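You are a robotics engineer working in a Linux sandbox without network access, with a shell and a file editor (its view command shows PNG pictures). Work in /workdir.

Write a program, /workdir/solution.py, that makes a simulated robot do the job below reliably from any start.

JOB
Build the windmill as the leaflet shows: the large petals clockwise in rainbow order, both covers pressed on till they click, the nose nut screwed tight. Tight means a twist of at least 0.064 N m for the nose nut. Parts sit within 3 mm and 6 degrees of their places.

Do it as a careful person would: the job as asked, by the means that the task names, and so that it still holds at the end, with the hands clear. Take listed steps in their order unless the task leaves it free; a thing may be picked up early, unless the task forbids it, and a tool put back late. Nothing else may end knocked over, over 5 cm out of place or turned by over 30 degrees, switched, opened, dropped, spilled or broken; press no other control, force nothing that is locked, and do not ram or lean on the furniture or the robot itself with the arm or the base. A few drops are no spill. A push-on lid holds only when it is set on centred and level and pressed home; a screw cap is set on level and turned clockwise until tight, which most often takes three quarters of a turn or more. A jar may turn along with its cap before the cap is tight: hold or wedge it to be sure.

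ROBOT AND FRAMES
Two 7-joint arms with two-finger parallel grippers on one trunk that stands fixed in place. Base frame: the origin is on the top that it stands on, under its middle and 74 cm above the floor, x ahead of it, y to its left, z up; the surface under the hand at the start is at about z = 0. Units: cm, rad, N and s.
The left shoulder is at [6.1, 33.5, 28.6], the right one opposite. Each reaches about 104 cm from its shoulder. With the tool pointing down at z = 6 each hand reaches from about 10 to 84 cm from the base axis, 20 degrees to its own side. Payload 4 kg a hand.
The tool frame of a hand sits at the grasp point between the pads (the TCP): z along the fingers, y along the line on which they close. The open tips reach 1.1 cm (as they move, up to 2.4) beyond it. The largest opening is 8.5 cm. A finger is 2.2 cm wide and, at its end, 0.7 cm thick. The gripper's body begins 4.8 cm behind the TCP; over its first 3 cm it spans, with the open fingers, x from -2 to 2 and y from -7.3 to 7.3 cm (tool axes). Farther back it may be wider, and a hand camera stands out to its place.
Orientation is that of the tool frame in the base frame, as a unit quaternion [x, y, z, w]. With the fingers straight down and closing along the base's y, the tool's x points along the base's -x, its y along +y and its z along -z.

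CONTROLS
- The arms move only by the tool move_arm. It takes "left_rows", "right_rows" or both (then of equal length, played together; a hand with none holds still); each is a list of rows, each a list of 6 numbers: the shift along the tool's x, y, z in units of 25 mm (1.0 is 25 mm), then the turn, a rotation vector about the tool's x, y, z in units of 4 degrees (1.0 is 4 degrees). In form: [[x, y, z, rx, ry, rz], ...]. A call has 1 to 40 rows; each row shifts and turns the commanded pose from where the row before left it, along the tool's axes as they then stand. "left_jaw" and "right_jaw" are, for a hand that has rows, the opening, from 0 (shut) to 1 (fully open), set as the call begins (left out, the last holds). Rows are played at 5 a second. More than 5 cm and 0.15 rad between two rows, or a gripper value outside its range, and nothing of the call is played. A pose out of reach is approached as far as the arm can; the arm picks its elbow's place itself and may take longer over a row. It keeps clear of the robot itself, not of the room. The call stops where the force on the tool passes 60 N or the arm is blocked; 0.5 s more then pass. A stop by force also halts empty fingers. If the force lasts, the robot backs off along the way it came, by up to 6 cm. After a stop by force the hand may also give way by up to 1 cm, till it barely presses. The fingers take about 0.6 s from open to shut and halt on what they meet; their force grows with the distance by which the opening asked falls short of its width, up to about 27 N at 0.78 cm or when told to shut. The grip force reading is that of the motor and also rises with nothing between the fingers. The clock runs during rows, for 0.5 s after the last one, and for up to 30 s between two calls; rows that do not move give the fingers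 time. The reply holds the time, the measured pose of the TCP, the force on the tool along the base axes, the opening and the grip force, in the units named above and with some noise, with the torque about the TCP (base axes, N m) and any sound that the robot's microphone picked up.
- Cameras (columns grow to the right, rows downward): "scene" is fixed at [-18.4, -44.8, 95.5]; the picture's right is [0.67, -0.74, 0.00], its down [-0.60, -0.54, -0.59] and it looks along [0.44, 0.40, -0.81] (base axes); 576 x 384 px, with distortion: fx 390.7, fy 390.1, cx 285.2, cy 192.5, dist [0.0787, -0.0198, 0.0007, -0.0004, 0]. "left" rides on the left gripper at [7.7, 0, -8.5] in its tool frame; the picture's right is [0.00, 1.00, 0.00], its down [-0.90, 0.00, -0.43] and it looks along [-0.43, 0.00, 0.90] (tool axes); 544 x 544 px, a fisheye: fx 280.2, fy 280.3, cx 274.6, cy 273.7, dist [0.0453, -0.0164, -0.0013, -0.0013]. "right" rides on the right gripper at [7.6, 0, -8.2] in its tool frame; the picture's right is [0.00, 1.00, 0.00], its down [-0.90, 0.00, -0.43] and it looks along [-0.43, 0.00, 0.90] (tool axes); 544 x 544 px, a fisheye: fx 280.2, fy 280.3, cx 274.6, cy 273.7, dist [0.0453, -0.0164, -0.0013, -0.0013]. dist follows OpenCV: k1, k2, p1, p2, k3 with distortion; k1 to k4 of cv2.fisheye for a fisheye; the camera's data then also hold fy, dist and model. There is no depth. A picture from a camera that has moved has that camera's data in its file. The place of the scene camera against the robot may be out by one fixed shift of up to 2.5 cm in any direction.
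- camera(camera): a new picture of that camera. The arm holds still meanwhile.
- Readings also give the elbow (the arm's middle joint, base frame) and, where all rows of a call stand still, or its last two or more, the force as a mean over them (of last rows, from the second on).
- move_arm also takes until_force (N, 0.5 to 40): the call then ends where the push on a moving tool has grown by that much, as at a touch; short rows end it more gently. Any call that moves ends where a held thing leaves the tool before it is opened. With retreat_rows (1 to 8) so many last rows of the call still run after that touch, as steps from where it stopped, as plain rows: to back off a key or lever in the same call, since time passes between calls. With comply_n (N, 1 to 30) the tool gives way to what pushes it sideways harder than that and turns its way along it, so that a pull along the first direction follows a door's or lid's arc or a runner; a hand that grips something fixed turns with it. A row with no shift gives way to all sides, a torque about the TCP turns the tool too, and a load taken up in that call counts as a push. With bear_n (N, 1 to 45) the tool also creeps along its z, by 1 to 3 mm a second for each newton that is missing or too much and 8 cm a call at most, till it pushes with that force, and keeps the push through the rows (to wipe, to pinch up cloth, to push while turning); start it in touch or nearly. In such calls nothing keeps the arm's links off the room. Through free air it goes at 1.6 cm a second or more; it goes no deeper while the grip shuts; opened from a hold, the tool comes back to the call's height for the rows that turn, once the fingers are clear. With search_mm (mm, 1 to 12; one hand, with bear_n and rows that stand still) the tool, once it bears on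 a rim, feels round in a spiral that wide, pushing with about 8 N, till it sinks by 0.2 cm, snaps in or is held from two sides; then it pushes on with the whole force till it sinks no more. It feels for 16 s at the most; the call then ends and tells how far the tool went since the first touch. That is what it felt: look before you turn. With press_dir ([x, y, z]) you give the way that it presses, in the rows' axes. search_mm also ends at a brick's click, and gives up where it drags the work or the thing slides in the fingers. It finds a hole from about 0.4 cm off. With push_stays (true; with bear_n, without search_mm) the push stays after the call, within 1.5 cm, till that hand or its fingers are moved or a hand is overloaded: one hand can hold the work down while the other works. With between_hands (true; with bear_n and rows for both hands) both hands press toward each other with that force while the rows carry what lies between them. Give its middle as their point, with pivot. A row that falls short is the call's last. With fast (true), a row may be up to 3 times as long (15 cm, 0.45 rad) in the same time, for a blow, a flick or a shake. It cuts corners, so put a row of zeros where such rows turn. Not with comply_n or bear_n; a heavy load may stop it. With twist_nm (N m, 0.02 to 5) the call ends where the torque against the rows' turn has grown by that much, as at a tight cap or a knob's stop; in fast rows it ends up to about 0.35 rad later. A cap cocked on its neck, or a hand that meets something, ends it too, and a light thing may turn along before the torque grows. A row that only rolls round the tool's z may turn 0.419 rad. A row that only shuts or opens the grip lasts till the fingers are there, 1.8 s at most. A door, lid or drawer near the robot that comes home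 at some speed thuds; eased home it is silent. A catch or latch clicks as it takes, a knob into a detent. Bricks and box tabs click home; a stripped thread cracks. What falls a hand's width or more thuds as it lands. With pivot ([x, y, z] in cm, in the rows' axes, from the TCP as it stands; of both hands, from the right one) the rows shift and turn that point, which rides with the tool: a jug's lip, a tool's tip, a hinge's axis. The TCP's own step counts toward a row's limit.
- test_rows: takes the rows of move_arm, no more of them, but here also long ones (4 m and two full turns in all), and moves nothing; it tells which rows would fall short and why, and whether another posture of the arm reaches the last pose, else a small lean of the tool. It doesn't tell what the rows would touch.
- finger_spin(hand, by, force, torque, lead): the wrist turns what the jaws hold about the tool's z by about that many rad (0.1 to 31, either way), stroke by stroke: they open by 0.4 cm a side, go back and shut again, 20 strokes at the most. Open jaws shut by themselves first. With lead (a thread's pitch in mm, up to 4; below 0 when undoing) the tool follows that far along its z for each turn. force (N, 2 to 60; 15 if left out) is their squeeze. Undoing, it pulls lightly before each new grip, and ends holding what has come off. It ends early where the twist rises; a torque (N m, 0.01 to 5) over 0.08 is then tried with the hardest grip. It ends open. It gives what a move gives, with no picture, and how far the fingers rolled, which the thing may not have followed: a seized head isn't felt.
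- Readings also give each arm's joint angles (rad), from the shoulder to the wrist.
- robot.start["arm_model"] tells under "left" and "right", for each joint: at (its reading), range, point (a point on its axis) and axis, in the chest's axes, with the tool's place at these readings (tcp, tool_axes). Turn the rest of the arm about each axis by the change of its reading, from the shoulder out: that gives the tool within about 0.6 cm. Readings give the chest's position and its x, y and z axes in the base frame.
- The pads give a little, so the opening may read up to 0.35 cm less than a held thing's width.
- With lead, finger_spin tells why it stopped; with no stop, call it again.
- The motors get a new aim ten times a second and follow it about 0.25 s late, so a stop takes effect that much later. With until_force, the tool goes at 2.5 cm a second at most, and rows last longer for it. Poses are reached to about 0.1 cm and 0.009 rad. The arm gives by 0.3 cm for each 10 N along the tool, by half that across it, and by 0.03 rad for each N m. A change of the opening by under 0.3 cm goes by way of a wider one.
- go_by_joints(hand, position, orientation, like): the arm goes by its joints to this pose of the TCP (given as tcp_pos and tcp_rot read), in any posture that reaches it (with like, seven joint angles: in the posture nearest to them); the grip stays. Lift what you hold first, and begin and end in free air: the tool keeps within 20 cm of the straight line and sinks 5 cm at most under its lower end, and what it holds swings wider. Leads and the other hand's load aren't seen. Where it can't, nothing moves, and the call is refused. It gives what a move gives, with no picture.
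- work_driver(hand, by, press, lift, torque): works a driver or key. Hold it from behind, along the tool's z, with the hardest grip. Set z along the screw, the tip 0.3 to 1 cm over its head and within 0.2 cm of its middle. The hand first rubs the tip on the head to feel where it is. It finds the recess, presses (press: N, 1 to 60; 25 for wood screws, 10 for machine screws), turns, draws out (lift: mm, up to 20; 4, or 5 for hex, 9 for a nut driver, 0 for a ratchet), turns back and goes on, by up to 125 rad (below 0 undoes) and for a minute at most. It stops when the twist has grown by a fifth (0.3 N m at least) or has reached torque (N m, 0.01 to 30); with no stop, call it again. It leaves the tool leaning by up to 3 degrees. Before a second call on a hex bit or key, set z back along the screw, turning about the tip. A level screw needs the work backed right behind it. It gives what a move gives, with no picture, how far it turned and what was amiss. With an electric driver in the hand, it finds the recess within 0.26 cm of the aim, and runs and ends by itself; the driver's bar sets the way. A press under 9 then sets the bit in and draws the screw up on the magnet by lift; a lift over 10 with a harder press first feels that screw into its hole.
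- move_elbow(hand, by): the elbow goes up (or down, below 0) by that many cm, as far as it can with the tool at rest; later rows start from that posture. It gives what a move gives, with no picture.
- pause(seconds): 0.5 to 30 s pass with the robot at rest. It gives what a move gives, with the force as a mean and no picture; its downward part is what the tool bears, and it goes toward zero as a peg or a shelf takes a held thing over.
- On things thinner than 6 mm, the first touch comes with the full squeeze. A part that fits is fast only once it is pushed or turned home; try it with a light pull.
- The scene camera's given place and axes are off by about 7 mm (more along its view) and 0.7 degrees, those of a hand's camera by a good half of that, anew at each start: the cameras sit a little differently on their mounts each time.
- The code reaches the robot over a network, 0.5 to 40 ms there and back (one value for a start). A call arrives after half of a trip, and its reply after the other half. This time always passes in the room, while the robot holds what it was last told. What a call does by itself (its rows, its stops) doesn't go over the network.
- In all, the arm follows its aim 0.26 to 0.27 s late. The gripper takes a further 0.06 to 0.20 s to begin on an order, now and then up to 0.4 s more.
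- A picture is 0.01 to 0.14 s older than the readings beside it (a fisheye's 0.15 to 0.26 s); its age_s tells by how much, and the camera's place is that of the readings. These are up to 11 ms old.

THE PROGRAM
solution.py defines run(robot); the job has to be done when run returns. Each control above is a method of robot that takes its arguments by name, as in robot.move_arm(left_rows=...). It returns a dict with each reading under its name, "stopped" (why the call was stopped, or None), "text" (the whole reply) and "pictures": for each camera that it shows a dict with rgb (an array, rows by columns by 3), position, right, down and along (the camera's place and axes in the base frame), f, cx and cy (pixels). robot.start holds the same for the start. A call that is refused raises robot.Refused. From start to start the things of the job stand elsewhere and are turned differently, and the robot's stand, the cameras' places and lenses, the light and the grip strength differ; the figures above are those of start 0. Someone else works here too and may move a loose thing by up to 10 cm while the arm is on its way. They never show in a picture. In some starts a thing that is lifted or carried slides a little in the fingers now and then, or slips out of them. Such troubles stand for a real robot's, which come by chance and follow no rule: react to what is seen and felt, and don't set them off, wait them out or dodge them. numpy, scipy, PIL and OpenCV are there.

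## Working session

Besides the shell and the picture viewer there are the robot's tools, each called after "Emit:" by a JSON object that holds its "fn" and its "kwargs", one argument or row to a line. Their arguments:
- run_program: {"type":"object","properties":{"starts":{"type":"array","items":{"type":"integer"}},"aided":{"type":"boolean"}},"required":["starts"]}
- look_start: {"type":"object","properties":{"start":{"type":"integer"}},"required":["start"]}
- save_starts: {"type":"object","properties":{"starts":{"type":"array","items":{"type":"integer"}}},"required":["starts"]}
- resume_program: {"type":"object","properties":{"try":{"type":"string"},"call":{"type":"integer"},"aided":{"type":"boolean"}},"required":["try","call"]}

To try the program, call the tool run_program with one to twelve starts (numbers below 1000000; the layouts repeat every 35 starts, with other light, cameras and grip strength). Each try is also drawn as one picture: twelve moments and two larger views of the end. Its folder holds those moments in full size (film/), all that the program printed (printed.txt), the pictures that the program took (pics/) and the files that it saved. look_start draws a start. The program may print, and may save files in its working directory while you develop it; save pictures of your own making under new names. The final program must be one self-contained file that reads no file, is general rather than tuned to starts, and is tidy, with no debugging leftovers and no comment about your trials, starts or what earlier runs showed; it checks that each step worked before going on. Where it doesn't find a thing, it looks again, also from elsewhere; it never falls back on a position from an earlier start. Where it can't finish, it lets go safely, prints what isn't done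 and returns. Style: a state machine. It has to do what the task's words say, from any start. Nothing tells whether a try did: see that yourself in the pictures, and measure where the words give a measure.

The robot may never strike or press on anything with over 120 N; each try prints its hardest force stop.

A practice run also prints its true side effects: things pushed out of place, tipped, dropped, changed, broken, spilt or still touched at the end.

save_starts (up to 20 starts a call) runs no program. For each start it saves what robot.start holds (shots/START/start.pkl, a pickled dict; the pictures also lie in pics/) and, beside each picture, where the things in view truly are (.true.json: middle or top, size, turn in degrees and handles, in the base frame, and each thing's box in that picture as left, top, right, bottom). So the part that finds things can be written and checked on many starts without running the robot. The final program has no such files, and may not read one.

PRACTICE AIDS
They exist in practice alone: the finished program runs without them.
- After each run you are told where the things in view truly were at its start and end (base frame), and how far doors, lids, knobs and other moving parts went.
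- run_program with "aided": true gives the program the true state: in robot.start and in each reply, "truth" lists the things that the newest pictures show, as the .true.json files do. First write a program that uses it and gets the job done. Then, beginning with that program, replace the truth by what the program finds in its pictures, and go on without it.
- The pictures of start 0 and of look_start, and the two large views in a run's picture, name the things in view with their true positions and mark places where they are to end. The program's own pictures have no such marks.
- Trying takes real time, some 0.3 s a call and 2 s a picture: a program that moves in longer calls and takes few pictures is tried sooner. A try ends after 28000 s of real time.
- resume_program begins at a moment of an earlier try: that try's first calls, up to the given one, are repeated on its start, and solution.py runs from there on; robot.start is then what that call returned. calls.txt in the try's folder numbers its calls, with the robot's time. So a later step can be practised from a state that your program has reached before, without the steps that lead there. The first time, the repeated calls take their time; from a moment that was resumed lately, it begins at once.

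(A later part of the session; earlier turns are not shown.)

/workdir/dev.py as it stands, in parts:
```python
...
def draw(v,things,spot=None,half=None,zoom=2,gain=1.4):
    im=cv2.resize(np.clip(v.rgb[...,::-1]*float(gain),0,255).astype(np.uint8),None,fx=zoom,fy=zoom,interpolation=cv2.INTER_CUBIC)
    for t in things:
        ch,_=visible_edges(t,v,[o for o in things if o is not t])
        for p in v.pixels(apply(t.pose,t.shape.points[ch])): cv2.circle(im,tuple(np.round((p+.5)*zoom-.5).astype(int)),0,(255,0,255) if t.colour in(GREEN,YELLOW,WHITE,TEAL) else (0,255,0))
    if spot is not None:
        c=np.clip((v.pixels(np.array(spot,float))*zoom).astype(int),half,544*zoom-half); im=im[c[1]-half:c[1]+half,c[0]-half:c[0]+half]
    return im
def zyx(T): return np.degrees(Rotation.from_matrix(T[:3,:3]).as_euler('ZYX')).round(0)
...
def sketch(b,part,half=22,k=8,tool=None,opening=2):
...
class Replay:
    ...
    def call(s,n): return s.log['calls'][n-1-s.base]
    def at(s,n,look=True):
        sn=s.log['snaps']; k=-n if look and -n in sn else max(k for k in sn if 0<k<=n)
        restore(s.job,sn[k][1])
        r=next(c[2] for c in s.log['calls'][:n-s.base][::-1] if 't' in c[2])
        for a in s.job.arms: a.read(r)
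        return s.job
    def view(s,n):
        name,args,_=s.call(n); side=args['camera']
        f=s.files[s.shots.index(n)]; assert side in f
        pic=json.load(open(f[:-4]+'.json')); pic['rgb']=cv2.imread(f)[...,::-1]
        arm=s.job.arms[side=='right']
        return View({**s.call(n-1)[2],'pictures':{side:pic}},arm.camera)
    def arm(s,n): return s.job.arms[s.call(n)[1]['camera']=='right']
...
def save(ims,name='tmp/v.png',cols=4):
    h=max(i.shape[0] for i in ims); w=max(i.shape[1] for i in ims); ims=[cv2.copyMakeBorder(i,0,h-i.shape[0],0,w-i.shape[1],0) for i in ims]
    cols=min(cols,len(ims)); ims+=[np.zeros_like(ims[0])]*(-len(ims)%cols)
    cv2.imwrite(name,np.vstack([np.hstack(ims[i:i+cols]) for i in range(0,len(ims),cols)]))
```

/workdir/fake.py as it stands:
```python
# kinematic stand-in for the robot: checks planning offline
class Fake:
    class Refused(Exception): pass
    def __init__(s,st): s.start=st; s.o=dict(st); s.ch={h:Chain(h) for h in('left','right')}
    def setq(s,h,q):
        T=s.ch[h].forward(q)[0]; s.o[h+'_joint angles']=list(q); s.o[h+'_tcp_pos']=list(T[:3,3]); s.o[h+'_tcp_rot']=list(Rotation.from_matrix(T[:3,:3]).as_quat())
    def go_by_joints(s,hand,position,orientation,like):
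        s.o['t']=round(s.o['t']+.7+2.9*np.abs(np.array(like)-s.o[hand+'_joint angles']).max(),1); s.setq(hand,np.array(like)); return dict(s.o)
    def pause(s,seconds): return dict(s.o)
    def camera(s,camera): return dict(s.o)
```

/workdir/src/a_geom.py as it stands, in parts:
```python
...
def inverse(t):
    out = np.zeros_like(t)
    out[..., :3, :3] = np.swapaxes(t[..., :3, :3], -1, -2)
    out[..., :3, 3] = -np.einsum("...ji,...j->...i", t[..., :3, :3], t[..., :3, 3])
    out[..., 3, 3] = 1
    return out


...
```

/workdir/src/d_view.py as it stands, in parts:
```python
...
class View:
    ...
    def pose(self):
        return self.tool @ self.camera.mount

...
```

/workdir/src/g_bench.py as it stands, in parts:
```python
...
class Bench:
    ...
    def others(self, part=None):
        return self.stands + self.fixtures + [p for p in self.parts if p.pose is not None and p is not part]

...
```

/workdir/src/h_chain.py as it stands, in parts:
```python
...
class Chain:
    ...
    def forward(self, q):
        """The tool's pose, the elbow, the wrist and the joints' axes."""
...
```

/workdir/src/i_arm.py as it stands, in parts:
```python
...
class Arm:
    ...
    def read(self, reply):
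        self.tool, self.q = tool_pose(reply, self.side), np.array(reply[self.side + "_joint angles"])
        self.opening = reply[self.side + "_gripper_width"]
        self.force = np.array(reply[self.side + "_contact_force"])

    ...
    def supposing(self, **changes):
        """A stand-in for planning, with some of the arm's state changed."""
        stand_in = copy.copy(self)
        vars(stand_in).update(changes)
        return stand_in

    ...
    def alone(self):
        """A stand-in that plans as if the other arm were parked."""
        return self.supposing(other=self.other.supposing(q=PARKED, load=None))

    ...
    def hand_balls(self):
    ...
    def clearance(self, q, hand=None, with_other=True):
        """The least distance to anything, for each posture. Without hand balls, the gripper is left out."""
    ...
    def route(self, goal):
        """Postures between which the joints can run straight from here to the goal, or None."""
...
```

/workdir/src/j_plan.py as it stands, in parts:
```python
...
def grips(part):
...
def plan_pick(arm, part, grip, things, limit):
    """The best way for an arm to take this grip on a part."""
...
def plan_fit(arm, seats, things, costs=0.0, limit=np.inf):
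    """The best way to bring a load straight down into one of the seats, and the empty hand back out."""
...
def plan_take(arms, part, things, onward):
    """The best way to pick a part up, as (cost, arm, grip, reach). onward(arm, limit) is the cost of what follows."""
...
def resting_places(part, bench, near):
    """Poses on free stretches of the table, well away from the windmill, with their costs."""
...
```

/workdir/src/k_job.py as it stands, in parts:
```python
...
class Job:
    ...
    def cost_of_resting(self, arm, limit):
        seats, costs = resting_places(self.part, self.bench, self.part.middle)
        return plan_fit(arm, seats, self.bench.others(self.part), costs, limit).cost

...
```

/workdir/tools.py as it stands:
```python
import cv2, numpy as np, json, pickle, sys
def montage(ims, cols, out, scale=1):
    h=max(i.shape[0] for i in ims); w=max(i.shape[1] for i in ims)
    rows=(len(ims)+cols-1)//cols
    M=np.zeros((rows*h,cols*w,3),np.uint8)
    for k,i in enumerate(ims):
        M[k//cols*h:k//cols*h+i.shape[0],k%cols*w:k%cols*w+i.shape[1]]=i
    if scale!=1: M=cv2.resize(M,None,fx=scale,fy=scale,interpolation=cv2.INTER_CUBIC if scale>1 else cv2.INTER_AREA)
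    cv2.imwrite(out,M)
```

```bash
cd /workdir; for s in 1 4 8; do echo == $s; cut -c1-200 runs/010_start$s/notes.txt | grep -v -E "DECIDE|RECOVER"; done; echo; cut -c1-200 runs/010_start16/notes.txt | grep -v -E "DECIDE|RECOVER" | sed -n '45,200p'
```

```text
== 1
[0 0] SURVEY
[34 76] CHOOSE collar  right cost 3.8 w 1.8 dir [ 0.67 -0. 0.74]
[42 119] pick 0.59 [-0.006 0.045 -0. 0. 0. -0.067]
[47 124] at [-0.057 -0.024 -0.015 0.006 -0.003 0.004]
[48 125] shut 1.73 of 1.8 [-0.4 -0.7 1.3]
[51 128] hold [0.59 0.68] [-0.031 0.014 -0.012 -0. -0. -0. ] [-0.15 0.024 0.084 0.004 0.149 0.007]
[51 128] FIT
[56 136] hold [0.91 0.93] [ 0.008 -0. -0.002 -0. -0.002 -0. ] [ 0.067 -0.001 -0.06 0.005 -0.023 0.003]
[61 140] gate [0 0] None [ 0.008 -0.006 12.314 0.003 0.003 0.002] [ 0.7 1.2 -0.3]
[64 144] gate [0 0] STOP6 [-0.033 0.085 11.529 -0.003 -0.001 0.004] [-1.1 0.2 -0.2]
[69 148] gate [0 0] None [-0.03 0.044 11.197 0.003 0.006 -0.005] [-1.5 0.1 0. ]
[71 155] down STOP6 [ 0.063 0.037 -0.071 -0.001 -0.003 -0.002] [-2.7 0.7 1.8] ["STOP6"]
[75 159] seated 0.77 [ 0.098 0.044 -0.037 0.01 0.015 0.006]
[75 159] CHOOSE large hub  right cost 1.0 w 2.2 dir [ 0.41 -0. 0.91]
[83 173] pick 0.81 [ 0.035 -0.02 0. 0. -0. -0.004]
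[86 176] at [ 0.037 -0.004 0.045 -0.001 -0.003 0.002]
[87 178] shut 2.19 of 2.2 [-0.6 0. 1.4]
[90 180] hold [0.78 0.78] [ 0.062 0.006 0.009 -0.002 0.001 0.001] [ 0.066 0.006 0.005 -0.002 0.001 0.001]
[90 180] FIT
[94 188] hold [0.77 0.77] [ 0.004 0.003 -0.001 -0. -0.004 0.002] [ 0.005 0.004 -0.001 -0. -0.004 0.003]
[96 190] gate [0 0] None [-0.026 0.006 10.861 0.001 -0.001 -0.002] [0.1 1.1 0. ]
[98 193] gate [0 0] None [-0.097 -0.005 9.721 0.001 0. 0.001] [ 0.6 0.3 -1.2]
[100 199] down STOP6 [ 0.08 -0.012 0.051 0.001 0. 0.001] [0.5 0.5 0.4] ["STOP6"]
[104 203] seated 0.82 [ 0.1 -0.011 0.121 0.004 -0.001 -0. ]
[104 203] CHOOSE blue petal clearing right cost 3.0 w 1.17 dir [-0. -0. 1.]
[113 216] firmer 0.80 0.78 [ 0.097 -0.017 -0.22 -0.005 0.001 -0.003]
[113 216] pick 0.78 [ 0.01 0.028 0.002 0.001 -0.002 -0.006]
[116 219] at [-0.009 0.013 -0.002 -0.005 -0.007 0.001]
[117 220] shut 1.2 of 1.17 [-0.8 -0.3 0.1]
[120 223] hold [0.82 0.85] [ 0.012 -0.004 0.002 0.001 0.011 -0. ] [-0.044 0.002 0.055 0.006 0.027 -0.008]
[120 223] REST
[124 228] hold [0.9 0.96] [-0.024 -0.001 -0.001 0. -0.003 -0. ] [-0.162 0.002 0.175 0.004 0.006 -0.003]
[126 232] rest [ 0.049 0.115 -0.112 0. 0.001 -0.005] [-0.2 0. 1.2]
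[130 236] TROUBLE there is no way to pick it up
[130 236] SEARCH
[136 262] TROUBLE there is no way to pick it up
[136 262] SEARCH
[142 291] TROUBLE there is no way to pick it up
[142 291] SEARCH
[148 319] TROUBLE there is no way to pick it up
[148 319] stop
[148 319] real 412 cpu 108
== 4
[0 0] SURVEY
[34 76] CHOOSE collar  right cost 3.9 w 1.8 dir [ 0.41 -0. 0.91]
[42 121] pick 0.76 [-0.08 0.059 -0. 0. 0. 0.015]
[47 126] at [ 0.073 -0.046 0.119 0.003 -0.001 0.005]
[48 127] shut 1.76 of 1.8 [ 0.5 0. -0.5]
[51 130] hold [0.39 0.5 ] [ 0.004 -0.006 0.018 0. -0.005 0. ] [ 0.043 -0.021 0.007 -0.001 -0.054 0.001]
[51 130] REST
[51 130] TROUBLE there is no place to lay it down
[54 134] hold [0.6 0.6] [-0.001 -0.003 0. -0. 0.001 -0. ] [ 0.015 -0.004 -0.02 -0.001 0. 0. ]
[54 134] REST
[54 134] TROUBLE there is no place to lay it down
[57 136] hold [0.57 0.57] [ 0. -0.002 -0.001 -0. 0.001 -0. ] [ 0.021 -0.003 -0.025 -0.003 -0.005 -0.001]
[57 136] REST
[57 136] TROUBLE there is no place to lay it down
[60 139] hold [0.55 0.56] [ 0.001 -0.001 -0.002 -0. 0.001 -0. ] [ 0.024 -0.004 -0.03 -0.002 -0. -0. ]
[60 139] REST
[60 139] TROUBLE there is no place to lay it down
[60 139] stop
[60 139] real 217 cpu 54
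== 8
[0 0] SURVEY
[35 89] CHOOSE collar  left cost 3.9 w 1.8 dir [ 0.41 -0. 0.91]
[46 135] pick 0.75 [ 0.019 0.038 0. 0. -0. -0. ]
[51 140] at [ 0.026 0.058 -0. 0.001 0. -0.005]
[52 142] shut 1.79 of 1.8 [-0.6 0.2 0.3]
[55 144] hold [0.66 0.7 ] [ 0.015 0.003 0.032 -0. -0.009 -0. ] [ 0.031 0.007 0.043 -0.001 -0.04 -0.001]
[55 144] FIT
[60 152] hold [0.83 0.83] [ 0.002 -0.002 0. 0. -0. 0. ] [ 0.018 -0.001 -0.016 0.004 -0.004 0.002]
[63 156] gate [0 0] None [ 0.085 0.042 12.256 -0.007 -0.002 -0.002] [-0.1 0.7 -0.3]
[68 160] gate [0 0] None [-0.018 -0.002 11.227 -0.006 0.001 -0.003] [0.5 0.2 0.2]
[70 167] down STOP7 [-0.051 -0.007 0.044 -0.003 -0.001 0.008] [0.4 1.1 0.6] ["STOP7"]
[74 171] seated 0.94 [-0.054 0.028 0.007 0.023 0.03 -0.005]
[74 171] CHOOSE large hub  right cost 1.3 w 2.2 dir [ 0.41 -0. 0.91]
[84 189] pick 0.77 [-0.023 -0.015 0. -0. -0. 0.001]
[89 194] at [-0.011 -0.031 -0.031 -0.006 -0. -0.004]
[90 195] shut 2.19 of 2.2 [-0.3 0.1 -0.4]
[93 198] hold [0.76 0.76] [ 0.013 -0.014 -0.039 0.005 0.003 0.002] [ 0.014 -0.011 -0.042 0.007 0.004 0.003]
[93 198] FIT
[97 206] hold [0.73 0.73] [ 0.014 0.001 -0.006 0. -0.007 -0.001] [ 0.017 0. -0.006 -0. -0.008 -0.001]
[100 210] gate [0 0] None [-0.036 0.043 10.841 -0.004 0.002 0. ] [ 0.8 -0.7 -0.5]
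[105 214] gate [0 0] None [ 0.04 0.04 9.677 0.004 -0.003 -0.001] [ 0.6 0.6 -1.2]
[107 221] down STOP7 [ 0.019 -0.131 0.052 -0.005 -0.001 0.008] [-0.9 -0.6 0.7] ["STOP7"]
[111 225] seated 0.81 [ 0.003 -0.112 0.142 0.001 -0.006 -0. ]
[111 225] CHOOSE yellow petal clearing right cost 11.9 w 1.2 dir [ 0. 0.74 -0.67]
[118 244] firmer 0.66 0.64 [-0.002 -0.044 0.194 0.013 0.019 0.003]
[118 244] pick 0.64 [ 0.009 -0.011 -0.045 0.004 -0.01 0. ]
[123 250] at [-0.098 0.07 0.023 0.001 0.001 0.004]
[124 251] shut 0.01 of 1.2 [-0.8 -1. -0.2]
[125 252] TROUBLE the fingers did not close on it as they should
[126 254] SEARCH
[132 267] CHOOSE yellow petal clearing right cost 6.0 w 1.56 dir [-0. -0.41 0.91]
[139 283] firmer 0.92 0.92 [-0.004 -0.008 0.007 0.002 0.002 0.004]
[139 283] pick 0.92 [ 0.02 0.017 -0.053 0.001 -0.007 -0.005]
[144 288] at [-0.034 -0.055 0. -0. -0.004 0.006]
[145 289] shut 1.59 of 1.56 [0.7 0.1 0.7]
[148 292] hold [0.89 0.89] [-0.042 -0.006 -0.035 0.001 0.002 -0.001] [-0.04 -0.012 -0.044 -0.001 0.003 -0.002]
[148 292] REST
[151 296] hold [0.89 0.88] [-0.013 -0.009 0.02 -0.001 0.004 0. ] [-0.028 -0.016 0.037 -0.001 0.004 0.002]
[153 300] rest [ 0.104 0.018 0.048 0.001 -0.003 0.001] [0. 0. 0.2]
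[157 304] CHOOSE small petal 1 clearing right cost 3.6 w 0.2 dir [ 0.52 0.75 -0.41]
[165 320] firmer 0.67 0.69 [-0.072 -0.034 0.002 0.003 0.004 0.012]
[165 320] pick 0.69 [-0.022 -0.031 -0.004 0.001 0.007 -0.006]
[168 323] at [-0.028 0.007 -0.031 0.002 0.003 0.001]
[169 325] shut 0.16 of 0.2 [-0.2 -0.1 -0.1]
[172 328] hold [0.22 0.24] [-0.013 -0.008 -0.025 0.002 -0.007 0.002] [ 0.033 -0.003 -0.052 0.003 -0.015 0.004]
[172 328] TROUBLE it is no longer in the fingers
[172 328] SEARCH
[178 343] SEARCH
[214 413] TROUBLE the small petal 1 is not in sight
[214 413] SEARCH
[251 488] TROUBLE the small petal 1 is not in sight
[251 488] stop
[251 488] real 598 cpu 88

[168 326] shut 2.28 of 2.36 [ 0.8 -0.1 0.6]
[171 329] hold [0.83 0.85] [-0.025 -0.005 -0.023 0. 0.03 0. ] [-0.043 -0.014 -0.04 -0.006 0.043 0.003]
[171 329] REST
[175 336] hold [0.81 0.85] [ 0.038 -0.015 0.023 0.005 -0.022 0.002] [ 0.055 0.01 0.067 0.022 -0.039 0.004]
[177 340] rest [-0.107 0.077 0.021 -0.002 -0.002 -0.002] [-0.4 0.1 2.9]
[181 344] CHOOSE red petal  left cost 5.4 w 1.17 dir [ 0.21 -0. 0.98]
[191 367] firmer 0.89 0.80 [-0.022 0.011 -0.038 -0.01 0.009 0.001]
[191 367] pick 0.80 [-0.017 -0.055 0.11 -0.007 0.008 0.008]
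[196 371] at [ 0.029 0.014 -0.013 -0.003 0.003 -0.001]
[197 373] shut 1.18 of 1.17 [-0.1 -0.8 0.1]
[200 375] hold [0.77 0.84] [-0.007 0.018 0.012 0.01 0.017 0.006] [-0.004 0.016 -0.065 0.031 0.012 0.009]
[200 375] FIT
[205 385] hold [0.84 0.87] [ 0.008 0.01 0.016 -0.001 0.001 0.001] [ 0.009 0.047 0.033 -0.005 0.002 -0.005]
[205 385] hub [ 0.017 -0.053 0.032 0. 0. 0.006]
[208 389] gate [0 0] None [-0.084 0.018 1.27 0.001 -0. 0.004] [0.1 0.1 0.2]
[209 391] down STOP11 [-0.016 -0.167 0.05 0. -0. -0.004] [0. 0.4 0.1] ["STOP11"]
[213 395] seated 0.93 [ 0.08 0.003 0.128 0.002 0.07 -0.007]
[213 395] CHOOSE orange petal  left cost 4.6 w 1.17 dir [ 0.21 -0. 0.98]
[220 408] firmer 0.89 0.86 [-0.024 -0.02 -0.063 -0.008 -0.003 0.003]
[220 408] pick 0.86 [-0.013 0.008 0.034 -0.005 -0.003 0.001]
[224 412] at [ 0.008 0.016 -0.024 0.001 0.001 0.002]
[225 414] shut 1.21 of 1.17 [-0.2 -1. -0.6]
[228 416] hold [0.82 0.84] [-0.004 0.007 0.006 0.004 -0.002 0. ] [-0.002 0.027 -0.025 0.012 -0.005 -0.002]
[228 416] FIT
[232 426] hold [0.89 0.9 ] [-0.003 0.018 -0.044 0.001 -0.004 0.001] [-0.001 0.037 -0.062 0.004 -0.006 -0.001]
[232 426] hub [-0.04 -0.035 0.031 0. 0. 0.003]
[237 432] gate [0 0] None [ 0.044 -0.106 1.25 -0.004 -0.006 0.003] [-0.2 0. 0.5]
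[238 435] down STOP11 [ 0.061 -0.001 -0. 0.003 -0.001 0.005] [-0.4 0.4 1.8] ["STOP11"]
[242 439] seated 0.92 [ 0.04 0.003 0.069 -0. 0.073 -0.013]
[242 439] CHOOSE yellow petal  right cost 4.8 w 1.17 dir [ 0.21 -0. 0.98]
[252 459] firmer 0.79 0.68 [-0.095 -0.043 0.335 -0.008 -0.002 0.02 ]
[252 459] pick 0.68 [-0.014 -0.023 0.07 -0.003 0.001 -0.002]
[254 461] at [ 0.016 0.022 0.039 0.001 -0.003 -0.005]
[255 463] shut 1.18 of 1.17 [-0.5 0.4 0.6]
[258 466] hold [0.72 0.86] [-0.007 0.015 0.015 -0.003 -0.009 -0. ] [-0.232 0.011 0.349 -0.009 -0.004 -0.001]
[258 466] FIT
[263 480] hold hidden
[263 480] hub [-0.017 0.046 0.041 0.001 0.002 0.004]
[268 485] gate [0 0] None [ 0.055 -0.015 1.321 -0.005 -0.003 0. ] [ 0.8 -0.7 0.1]
[269 486] down STOP5 [ 0.046 -0.114 1.021 -0.005 -0.003 0. ] [0.7 0.6 0.7] ["STOP5"]
[270 489] down None [ 0.016 0.078 -0.27 0.003 -0. 0. ] [-0.1 0.6 -1.2] []
[274 493] seated 0.86 [-0.02 0.023 0.035 -0.003 0.067 -0.027]
[274 493] CHOOSE green petal  left cost 7.2 w 1.56 dir [-0. -0.74 0.67]
[285 513] firmer 0.91 0.89 [-0.001 -0.094 0.031 -0. 0.003 0.01 ]
[285 513] pick 0.89 [-0.012 -0.078 0.088 0.013 -0.001 -0. ]
[289 517] at [-0.015 0.009 0.005 -0.005 -0.004 -0.004]
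[290 518] shut 1.6 of 1.56 [-0.1 -0.2 0.1]
[293 521] hold [0.89 0.92] [-0.056 0.007 0.015 0.004 0.005 0.004] [-0.1 0.013 0.077 0.014 0.008 0.011]
[293 521] FIT
[298 538] hold [0.73 0.73] [ 0.02 0.009 0.015 0.003 -0.001 0.001] [-0.009 0.019 0.057 0.012 0.001 0.006]
[298 538] hub [0.068 0.018 0.087 0.002 0.002 0. ]
[300 541] gate [0 0] None [ 0.049 0.015 1.255 0. -0.003 -0. ] [ 0.1 -0.4 -0.1]
[301 544] down STOP11 [ 0.038 -0.108 0.015 0. -0.003 -0. ] [ 1. -0.8 0.4] ["STOP11"]
[305 548] seated 0.93 [ 0.041 -0.003 0.072 -0.017 0.048 -0.008]
[305 548] CHOOSE blue petal  right cost 5.2 w 1.17 dir [ 0.21 -0. 0.98]
[315 570] firmer 0.90 0.89 [ 0.004 0.004 0.01 0.002 0.003 -0.001]
[315 570] pick 0.89 [-0.039 0.007 0.014 -0. 0.005 -0.01 ]
[318 574] at [-0.005 0.005 0.026 0.005 0.006 -0.008]
[319 575] shut 1.2 of 1.17 [ 0.2 0.4 -0.9]
[322 578] hold [0.88 0.9 ] [-0.022 0.01 -0.016 -0.006 -0.006 0.007] [-0.024 0.01 0. -0.015 -0.007 0.006]
[322 578] FIT
[322 578] TROUBLE go_by_joints was refused: it found no way there; nothing moved
[325 581] hold [0.89 0.89] [ 0. 0.001 0.009 -0.002 -0.001 0.001] [-0. 0.003 0.021 -0.006 -0. 0. ]
[325 581] FIT
[325 581] TROUBLE go_by_joints was refused: it found no way there; nothing moved
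[328 583] hold [0.89 0.89] [ 0. 0.001 0.006 -0.001 0. -0.001] [-0. 0.004 0.013 -0.002 0.001 -0.001]
[328 583] FIT
[328 583] TROUBLE go_by_joints was refused: it found no way there; nothing moved
[331 586] hold [0.89 0.89] [-0. 0.001 0.001 -0.001 -0. -0.001] [-0. 0.009 0.005 -0.002 0. -0.002]
[331 586] FIT
[331 586] TROUBLE go_by_joints was refused: it found no way there; nothing moved
[331 586] stop
[331 586] real 672 cpu 102
```

```bash
cd /workdir && cat > tmp/a.py <<'E'
exec(open('dev.py').read())
ims=[]
def show(run,ns,zoom=3,half=240):
    r=Replay(run)
    for n in ns:
        j=r.at(n); v=r.view(n); a=r.arm(n)
        th=[a.carried] if a.load else [j.part]
        ims.append(draw(v,th,th[0].pose[:3,3],half,zoom,1.3))
show('010_start1',(51,56),5)
show('010_start4',(51,54),5)
show('010_start16',(252,258),3)
show('010_start8',(115,118,139),2)
show('010_start8',(162,165,172),3)
save(ims)
r=Replay('010_start16'); j=r.at(322); 
for k in range(305,323):
    c=r.call(k)
    if c[0]=='go_by_joints': print(k,c[1]['hand'],np.array(c[1]['like']),np.array(c[1]['position']))
print(j.arms[0].q,j.arms[1].q)
E
python3 tmp/a.py
```

```text
306 left [-0.198  0.124  0.054  1.619 -0.392  1.162 -0.283] [51.215 33.256 36.912]
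307 left [ 0.    -0.3    0.     1.     0.     1.2   -0.283] [43.1   32.9   82.814]
309 right [ 0.3    0.181  0.157  1.602 -1.343  0.864 -0.86 ] [58.905 -1.248 53.35 ]
310 right [ 0.6    0.662  0.307  2.205 -2.677  0.529 -1.458] [ 57.038 -10.139   9.654]
[-0.007 -0.3   -0.003  1.    -0.002  1.199 -0.284] [ 0.51   0.648  0.171  2.002 -2.583  0.3   -1.546]
```

View /workdir/tmp/v.png

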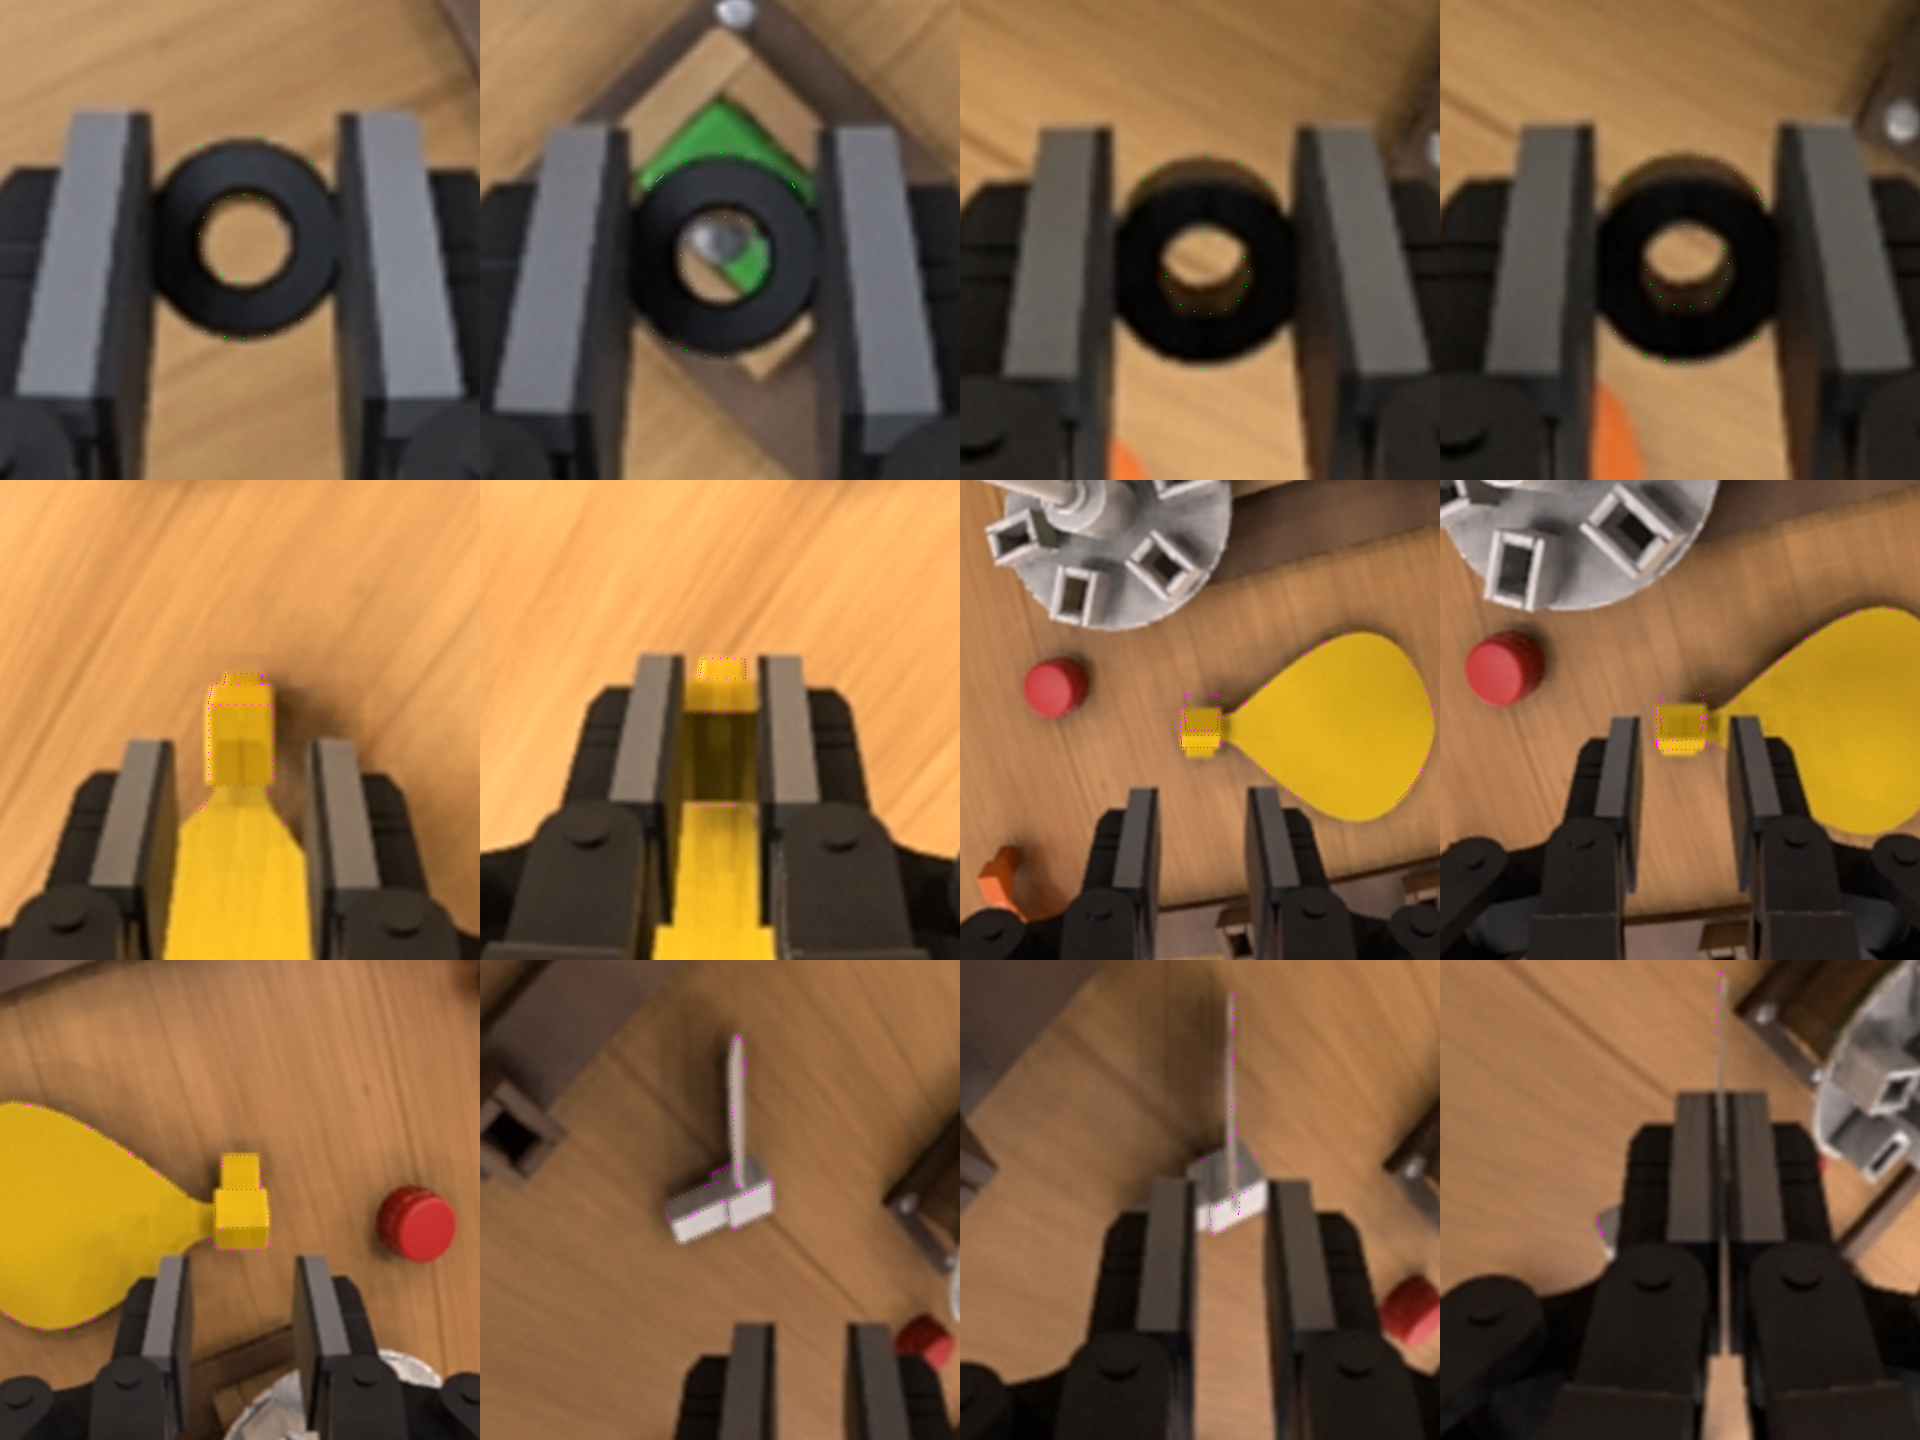

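```bash
cd /workdir && cat > tmp/a.py <<'E'
exec(open('dev.py').read())
def note(*a): print(*a)
r=Replay('010_start16'); j=r.at(322); a=j.arm; b=j.bench
reach=plan_fit(a.alone,b.seats(j.part),b.others(),limit=15); print(a.q,reach.q,reach.cost); rt=a.route(reach.q); print(np.array(rt))
for q in np.linspace(a.q,rt[0],9): T,e,w,_=a.chain.forward(q); print(q,T[:3,3],T[:3,2],e,w,a.clearance(q,a.hand_balls()))
r=Replay('010_start1'); j=r.at(130,False); b=j.bench
p=b.parts[10]; print(p.middle,zyx(p.pose)); j.part=p
t=time.time(); print(plan_take(j.arms,p,b.others(p),lambda a,_:0)[:3],time.time()-t)
seats,costs=resting_places(p,b,p.middle); print(costs[::12][:12], [s[:3,3] for s in seats[::60]])
for g in grips(p):
    for a in j.arms:
        rr=plan_pick(a.alone,p,g,b.others(p),np.inf)
        if rr.way:
            l=a.alone.supposing(load=p.at(inverse(g.pose)),grip=g,opening=g.width)
            print(a.side,g.width,(-g.pose[:3,2]).round(2),round(rr.cost,1),j.cost_of_resting(l,np.inf))
cv2.imwrite('tmp/v.png',sketch(b,p))
E
python3 tmp/a.py
```

```text
[ 0.51   0.648  0.171  2.002 -2.583  0.3   -1.546] [ 1.172  0.883 -0.002  0.819  0.143  1.587  0.76 ] 3.9765527043339666
[[ 1.172  0.883 -0.002  0.819  0.143  1.587  0.76 ]]
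[ 0.51   0.648  0.171  2.002 -2.583  0.3   -1.546] [61.895 -7.605 11.904] [ 0.601  0.323 -0.731] [ 28.511 -21.038  62.064] [ 43.309 -17.605  34.542] 1.3438029208809668
[ 0.593  0.677  0.149  1.854 -2.242  0.461 -1.258] [61.457  6.686 17.081] [ 0.526  0.601 -0.602] [ 28.243 -18.677  61.309] [ 45.177 -11.922  35.699] 3.745268730296739
[ 0.676  0.707  0.128  1.706 -1.902  0.622 -0.969] [55.145 18.882 21.035] [ 0.295  0.801 -0.522] [ 27.715 -16.297  60.525] [46.026 -5.895 37.185] 4.3615117095935485
[ 0.758  0.736  0.106  1.558 -1.561  0.783 -0.681] [45.503 26.649 22.806] [-0.01   0.853 -0.522] [ 26.925 -13.927  59.715] [45.815  0.259 38.973] 4.323610419971179
[ 0.841  0.766  0.084  1.41  -1.22   0.943 -0.393] [35.904 29.378 22.285] [-0.279  0.745 -0.606] [ 25.871 -11.595  58.878] [44.549  6.319 41.031] 4.612151039159498
[ 0.924  0.795  0.063  1.263 -0.879  1.104 -0.105] [29.252 28.144 20.303] [-0.421  0.519 -0.744] [24.556 -9.331 58.015] [42.282 12.074 43.323] 3.2555596329287697
[ 1.007  0.825  0.041  1.115 -0.539  1.265  0.184] [26.992 24.975 18.37 ] [-0.391  0.247 -0.886] [22.986 -7.164 57.128] [39.107 17.335 45.806] 2.2203783477724777
[ 1.089  0.854  0.02   0.967 -0.198  1.426  0.472] [28.777 21.855 18.149] [-0.206 -0.003 -0.979] [21.17  -5.123 56.217] [35.154 21.935 48.435] 2.8488484169895703
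[ 1.172  0.883 -0.002  0.819  0.143  1.587  0.76 ] [32.853 19.905 20.851] [ 0.073 -0.189 -0.979] [19.12  -3.236 55.282] [30.58  25.746 51.16 ] 0.8033677042966962Traceback (most recent call last):
  File "/workdir/tmp/a.py", line 7, in <module>
    p=b.parts[10]; print(p.middle,zyx(p.pose)); j.part=p
                         ^^^^^^^^
  File "/workdir/src/e_fit.py", line 16, in middle
    return apply(self.pose, self.shape.middle)
  File "/workdir/src/a_geom.py", line 65, in apply
    return np.asarray(points, float) @ t[:3, :3].T + t[:3, 3]
                                       ~^^^^^^^^
TypeError: 'NoneType' object is not subscriptable
```

```bash
cd /workdir && cat > tmp/a.py <<'E'
exec(open('dev.py').read())
def note(*a): print(*a)
r=Replay('010_start1'); print([k for k in r.log['snaps'] if 120<abs(k)<137]); j=r.at(126+3); j=r.at(max(k for k in r.shots if k<=130)); b=j.bench
p=b.parts[10]; print(p.middle,zyx(p.pose)); j.part=p
t=time.time(); print(plan_take(j.arms,p,b.others(p),lambda a,_:0)[:3],time.time()-t)
seats,costs=resting_places(p,b,p.middle); print(costs[::12][:12], [s[:3,3] for s in seats[::60]])
for g in grips(p):
    for a in j.arms:
        rr=plan_pick(a.alone,p,g,b.others(p),np.inf)
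        if rr.way:
            l=a.alone.supposing(load=p.at(inverse(g.pose)),grip=g,opening=g.width)
            print(a.side,g.width,(-g.pose[:3,2]).round(2),round(rr.cost,1),j.cost_of_resting(l,np.inf))
cv2.imwrite('tmp/v.png',sketch(b,p))
E
python3 tmp/a.py
```

```text
[-124, -130, 130, -133, -136, 136]
[ 49.14  -19.17    2.082] [-87.  -4.  29.]
(np.float64(2.510331406804931), <__main__.Arm object at 0x7f92e4a41e80>, Grip(pose=array([[ 0.978,  0.   , -0.208,  0.207],
       [ 0.   , -1.   ,  0.   ,  0.   ],
       [-0.208, -0.   , -0.978,  2.896],
       [ 0.   ,  0.   ,  0.   ,  1.   ]]), width=1.17, cost=np.float64(0.3761061769059862), fitting=np.True_)) 4.512812852859497
[ 0.901  8.901  8.901  8.901  8.901  2.487 10.487 10.487 10.487 10.487  2.76  10.76 ] [array([ 56.612, -16.892,   0.781]), array([ 53.612, -19.892,   0.781]), array([ 47.612, -52.892,   0.781]), array([ 56.612, -19.892,   0.781]), array([ 47.612, -55.892,   0.781]), array([ 44.612, -55.892,   0.781])]
left 1.17 [-0.87 -0.    0.5 ] 7.2 inf
right 1.17 [-0.87 -0.    0.5 ] 7.7 inf
left 1.17 [-0.74 -0.    0.67] 6.2 inf
right 1.17 [-0.74 -0.    0.67] 6.2 inf
left 1.17 [-0.74 -0.    0.67] 6.2 inf
right 1.17 [-0.74 -0.    0.67] 6.3 inf
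left 1.17 [-0.21 -0.    0.98] 4.3 inf
right 1.17 [-0.21 -0.    0.98] 4.2 inf
left 1.17 [-0.21 -0.    0.98] 4.3 inf
right 1.17 [-0.21 -0.    0.98] 3.9 inf
left 1.17 [-0. -0.  1.] 3.1 inf
right 1.17 [-0. -0.  1.] 3.6 inf
left 1.17 [-0. -0.  1.] 2.8 inf
right 1.17 [-0. -0.  1.] 3.3 inf
left 1.17 [ 0.21 -0.    0.98] 3.2 inf
right 1.17 [ 0.21 -0.    0.98] 3.8 inf
left 1.17 [ 0.21 -0.    0.98] 2.5 inf
right 1.17 [ 0.21 -0.    0.98] 3.6 inf
left 1.17 [ 0.41 -0.    0.91] 4.2 inf
right 1.17 [ 0.41 -0.    0.91] 4.9 inf
left 1.17 [ 0.41 -0.    0.91] 3.4 inf
right 1.17 [ 0.41 -0.    0.91] 4.7 inf
right 1.17 [ 0.59 -0.    0.81] 5.2 inf
right 1.17 [ 0.59 -0.    0.81] 4.9 inf
right 1.17 [ 0.74 -0.    0.67] 5.3 inf
right 1.17 [ 0.74 -0.    0.67] 5.0 inf
left 1.56 [-0.   -0.41  0.91] 6.1 inf
left 1.56 [-0.   -0.41  0.91] 6.4 inf
left 1.56 [-0.   -0.21  0.98] 5.5 inf
left 1.56 [-0.   -0.21  0.98] 5.7 inf
left 1.56 [-0. -0.  1.] 5.0 inf
right 1.56 [-0. -0.  1.] 5.5 inf
left 1.56 [-0. -0.  1.] 5.2 inf
right 1.56 [-0. -0.  1.] 6.0 inf
left 1.56 [0.   0.21 0.98] 5.0 inf
right 1.56 [0.   0.21 0.98] 5.0 inf
left 1.56 [0.   0.21 0.98] 5.1 inf
right 1.56 [0.   0.21 0.98] 5.4 inf
left 1.56 [0.   0.41 0.91] 4.7 inf
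right 1.56 [0.   0.41 0.91] 4.6 inf
left 1.56 [0.   0.41 0.91] 4.8 inf
right 1.56 [0.   0.41 0.91] 4.9 inf
left 1.56 [0.   0.59 0.81] 5.1 inf
right 1.56 [0.   0.59 0.81] 5.0 inf
left 1.56 [0.   0.59 0.81] 5.1 inf
right 1.56 [0.   0.59 0.81] 5.2 inf
right 1.56 [0.   0.74 0.67] 5.6 inf
right 1.56 [0.   0.74 0.67] 5.8 inf
```

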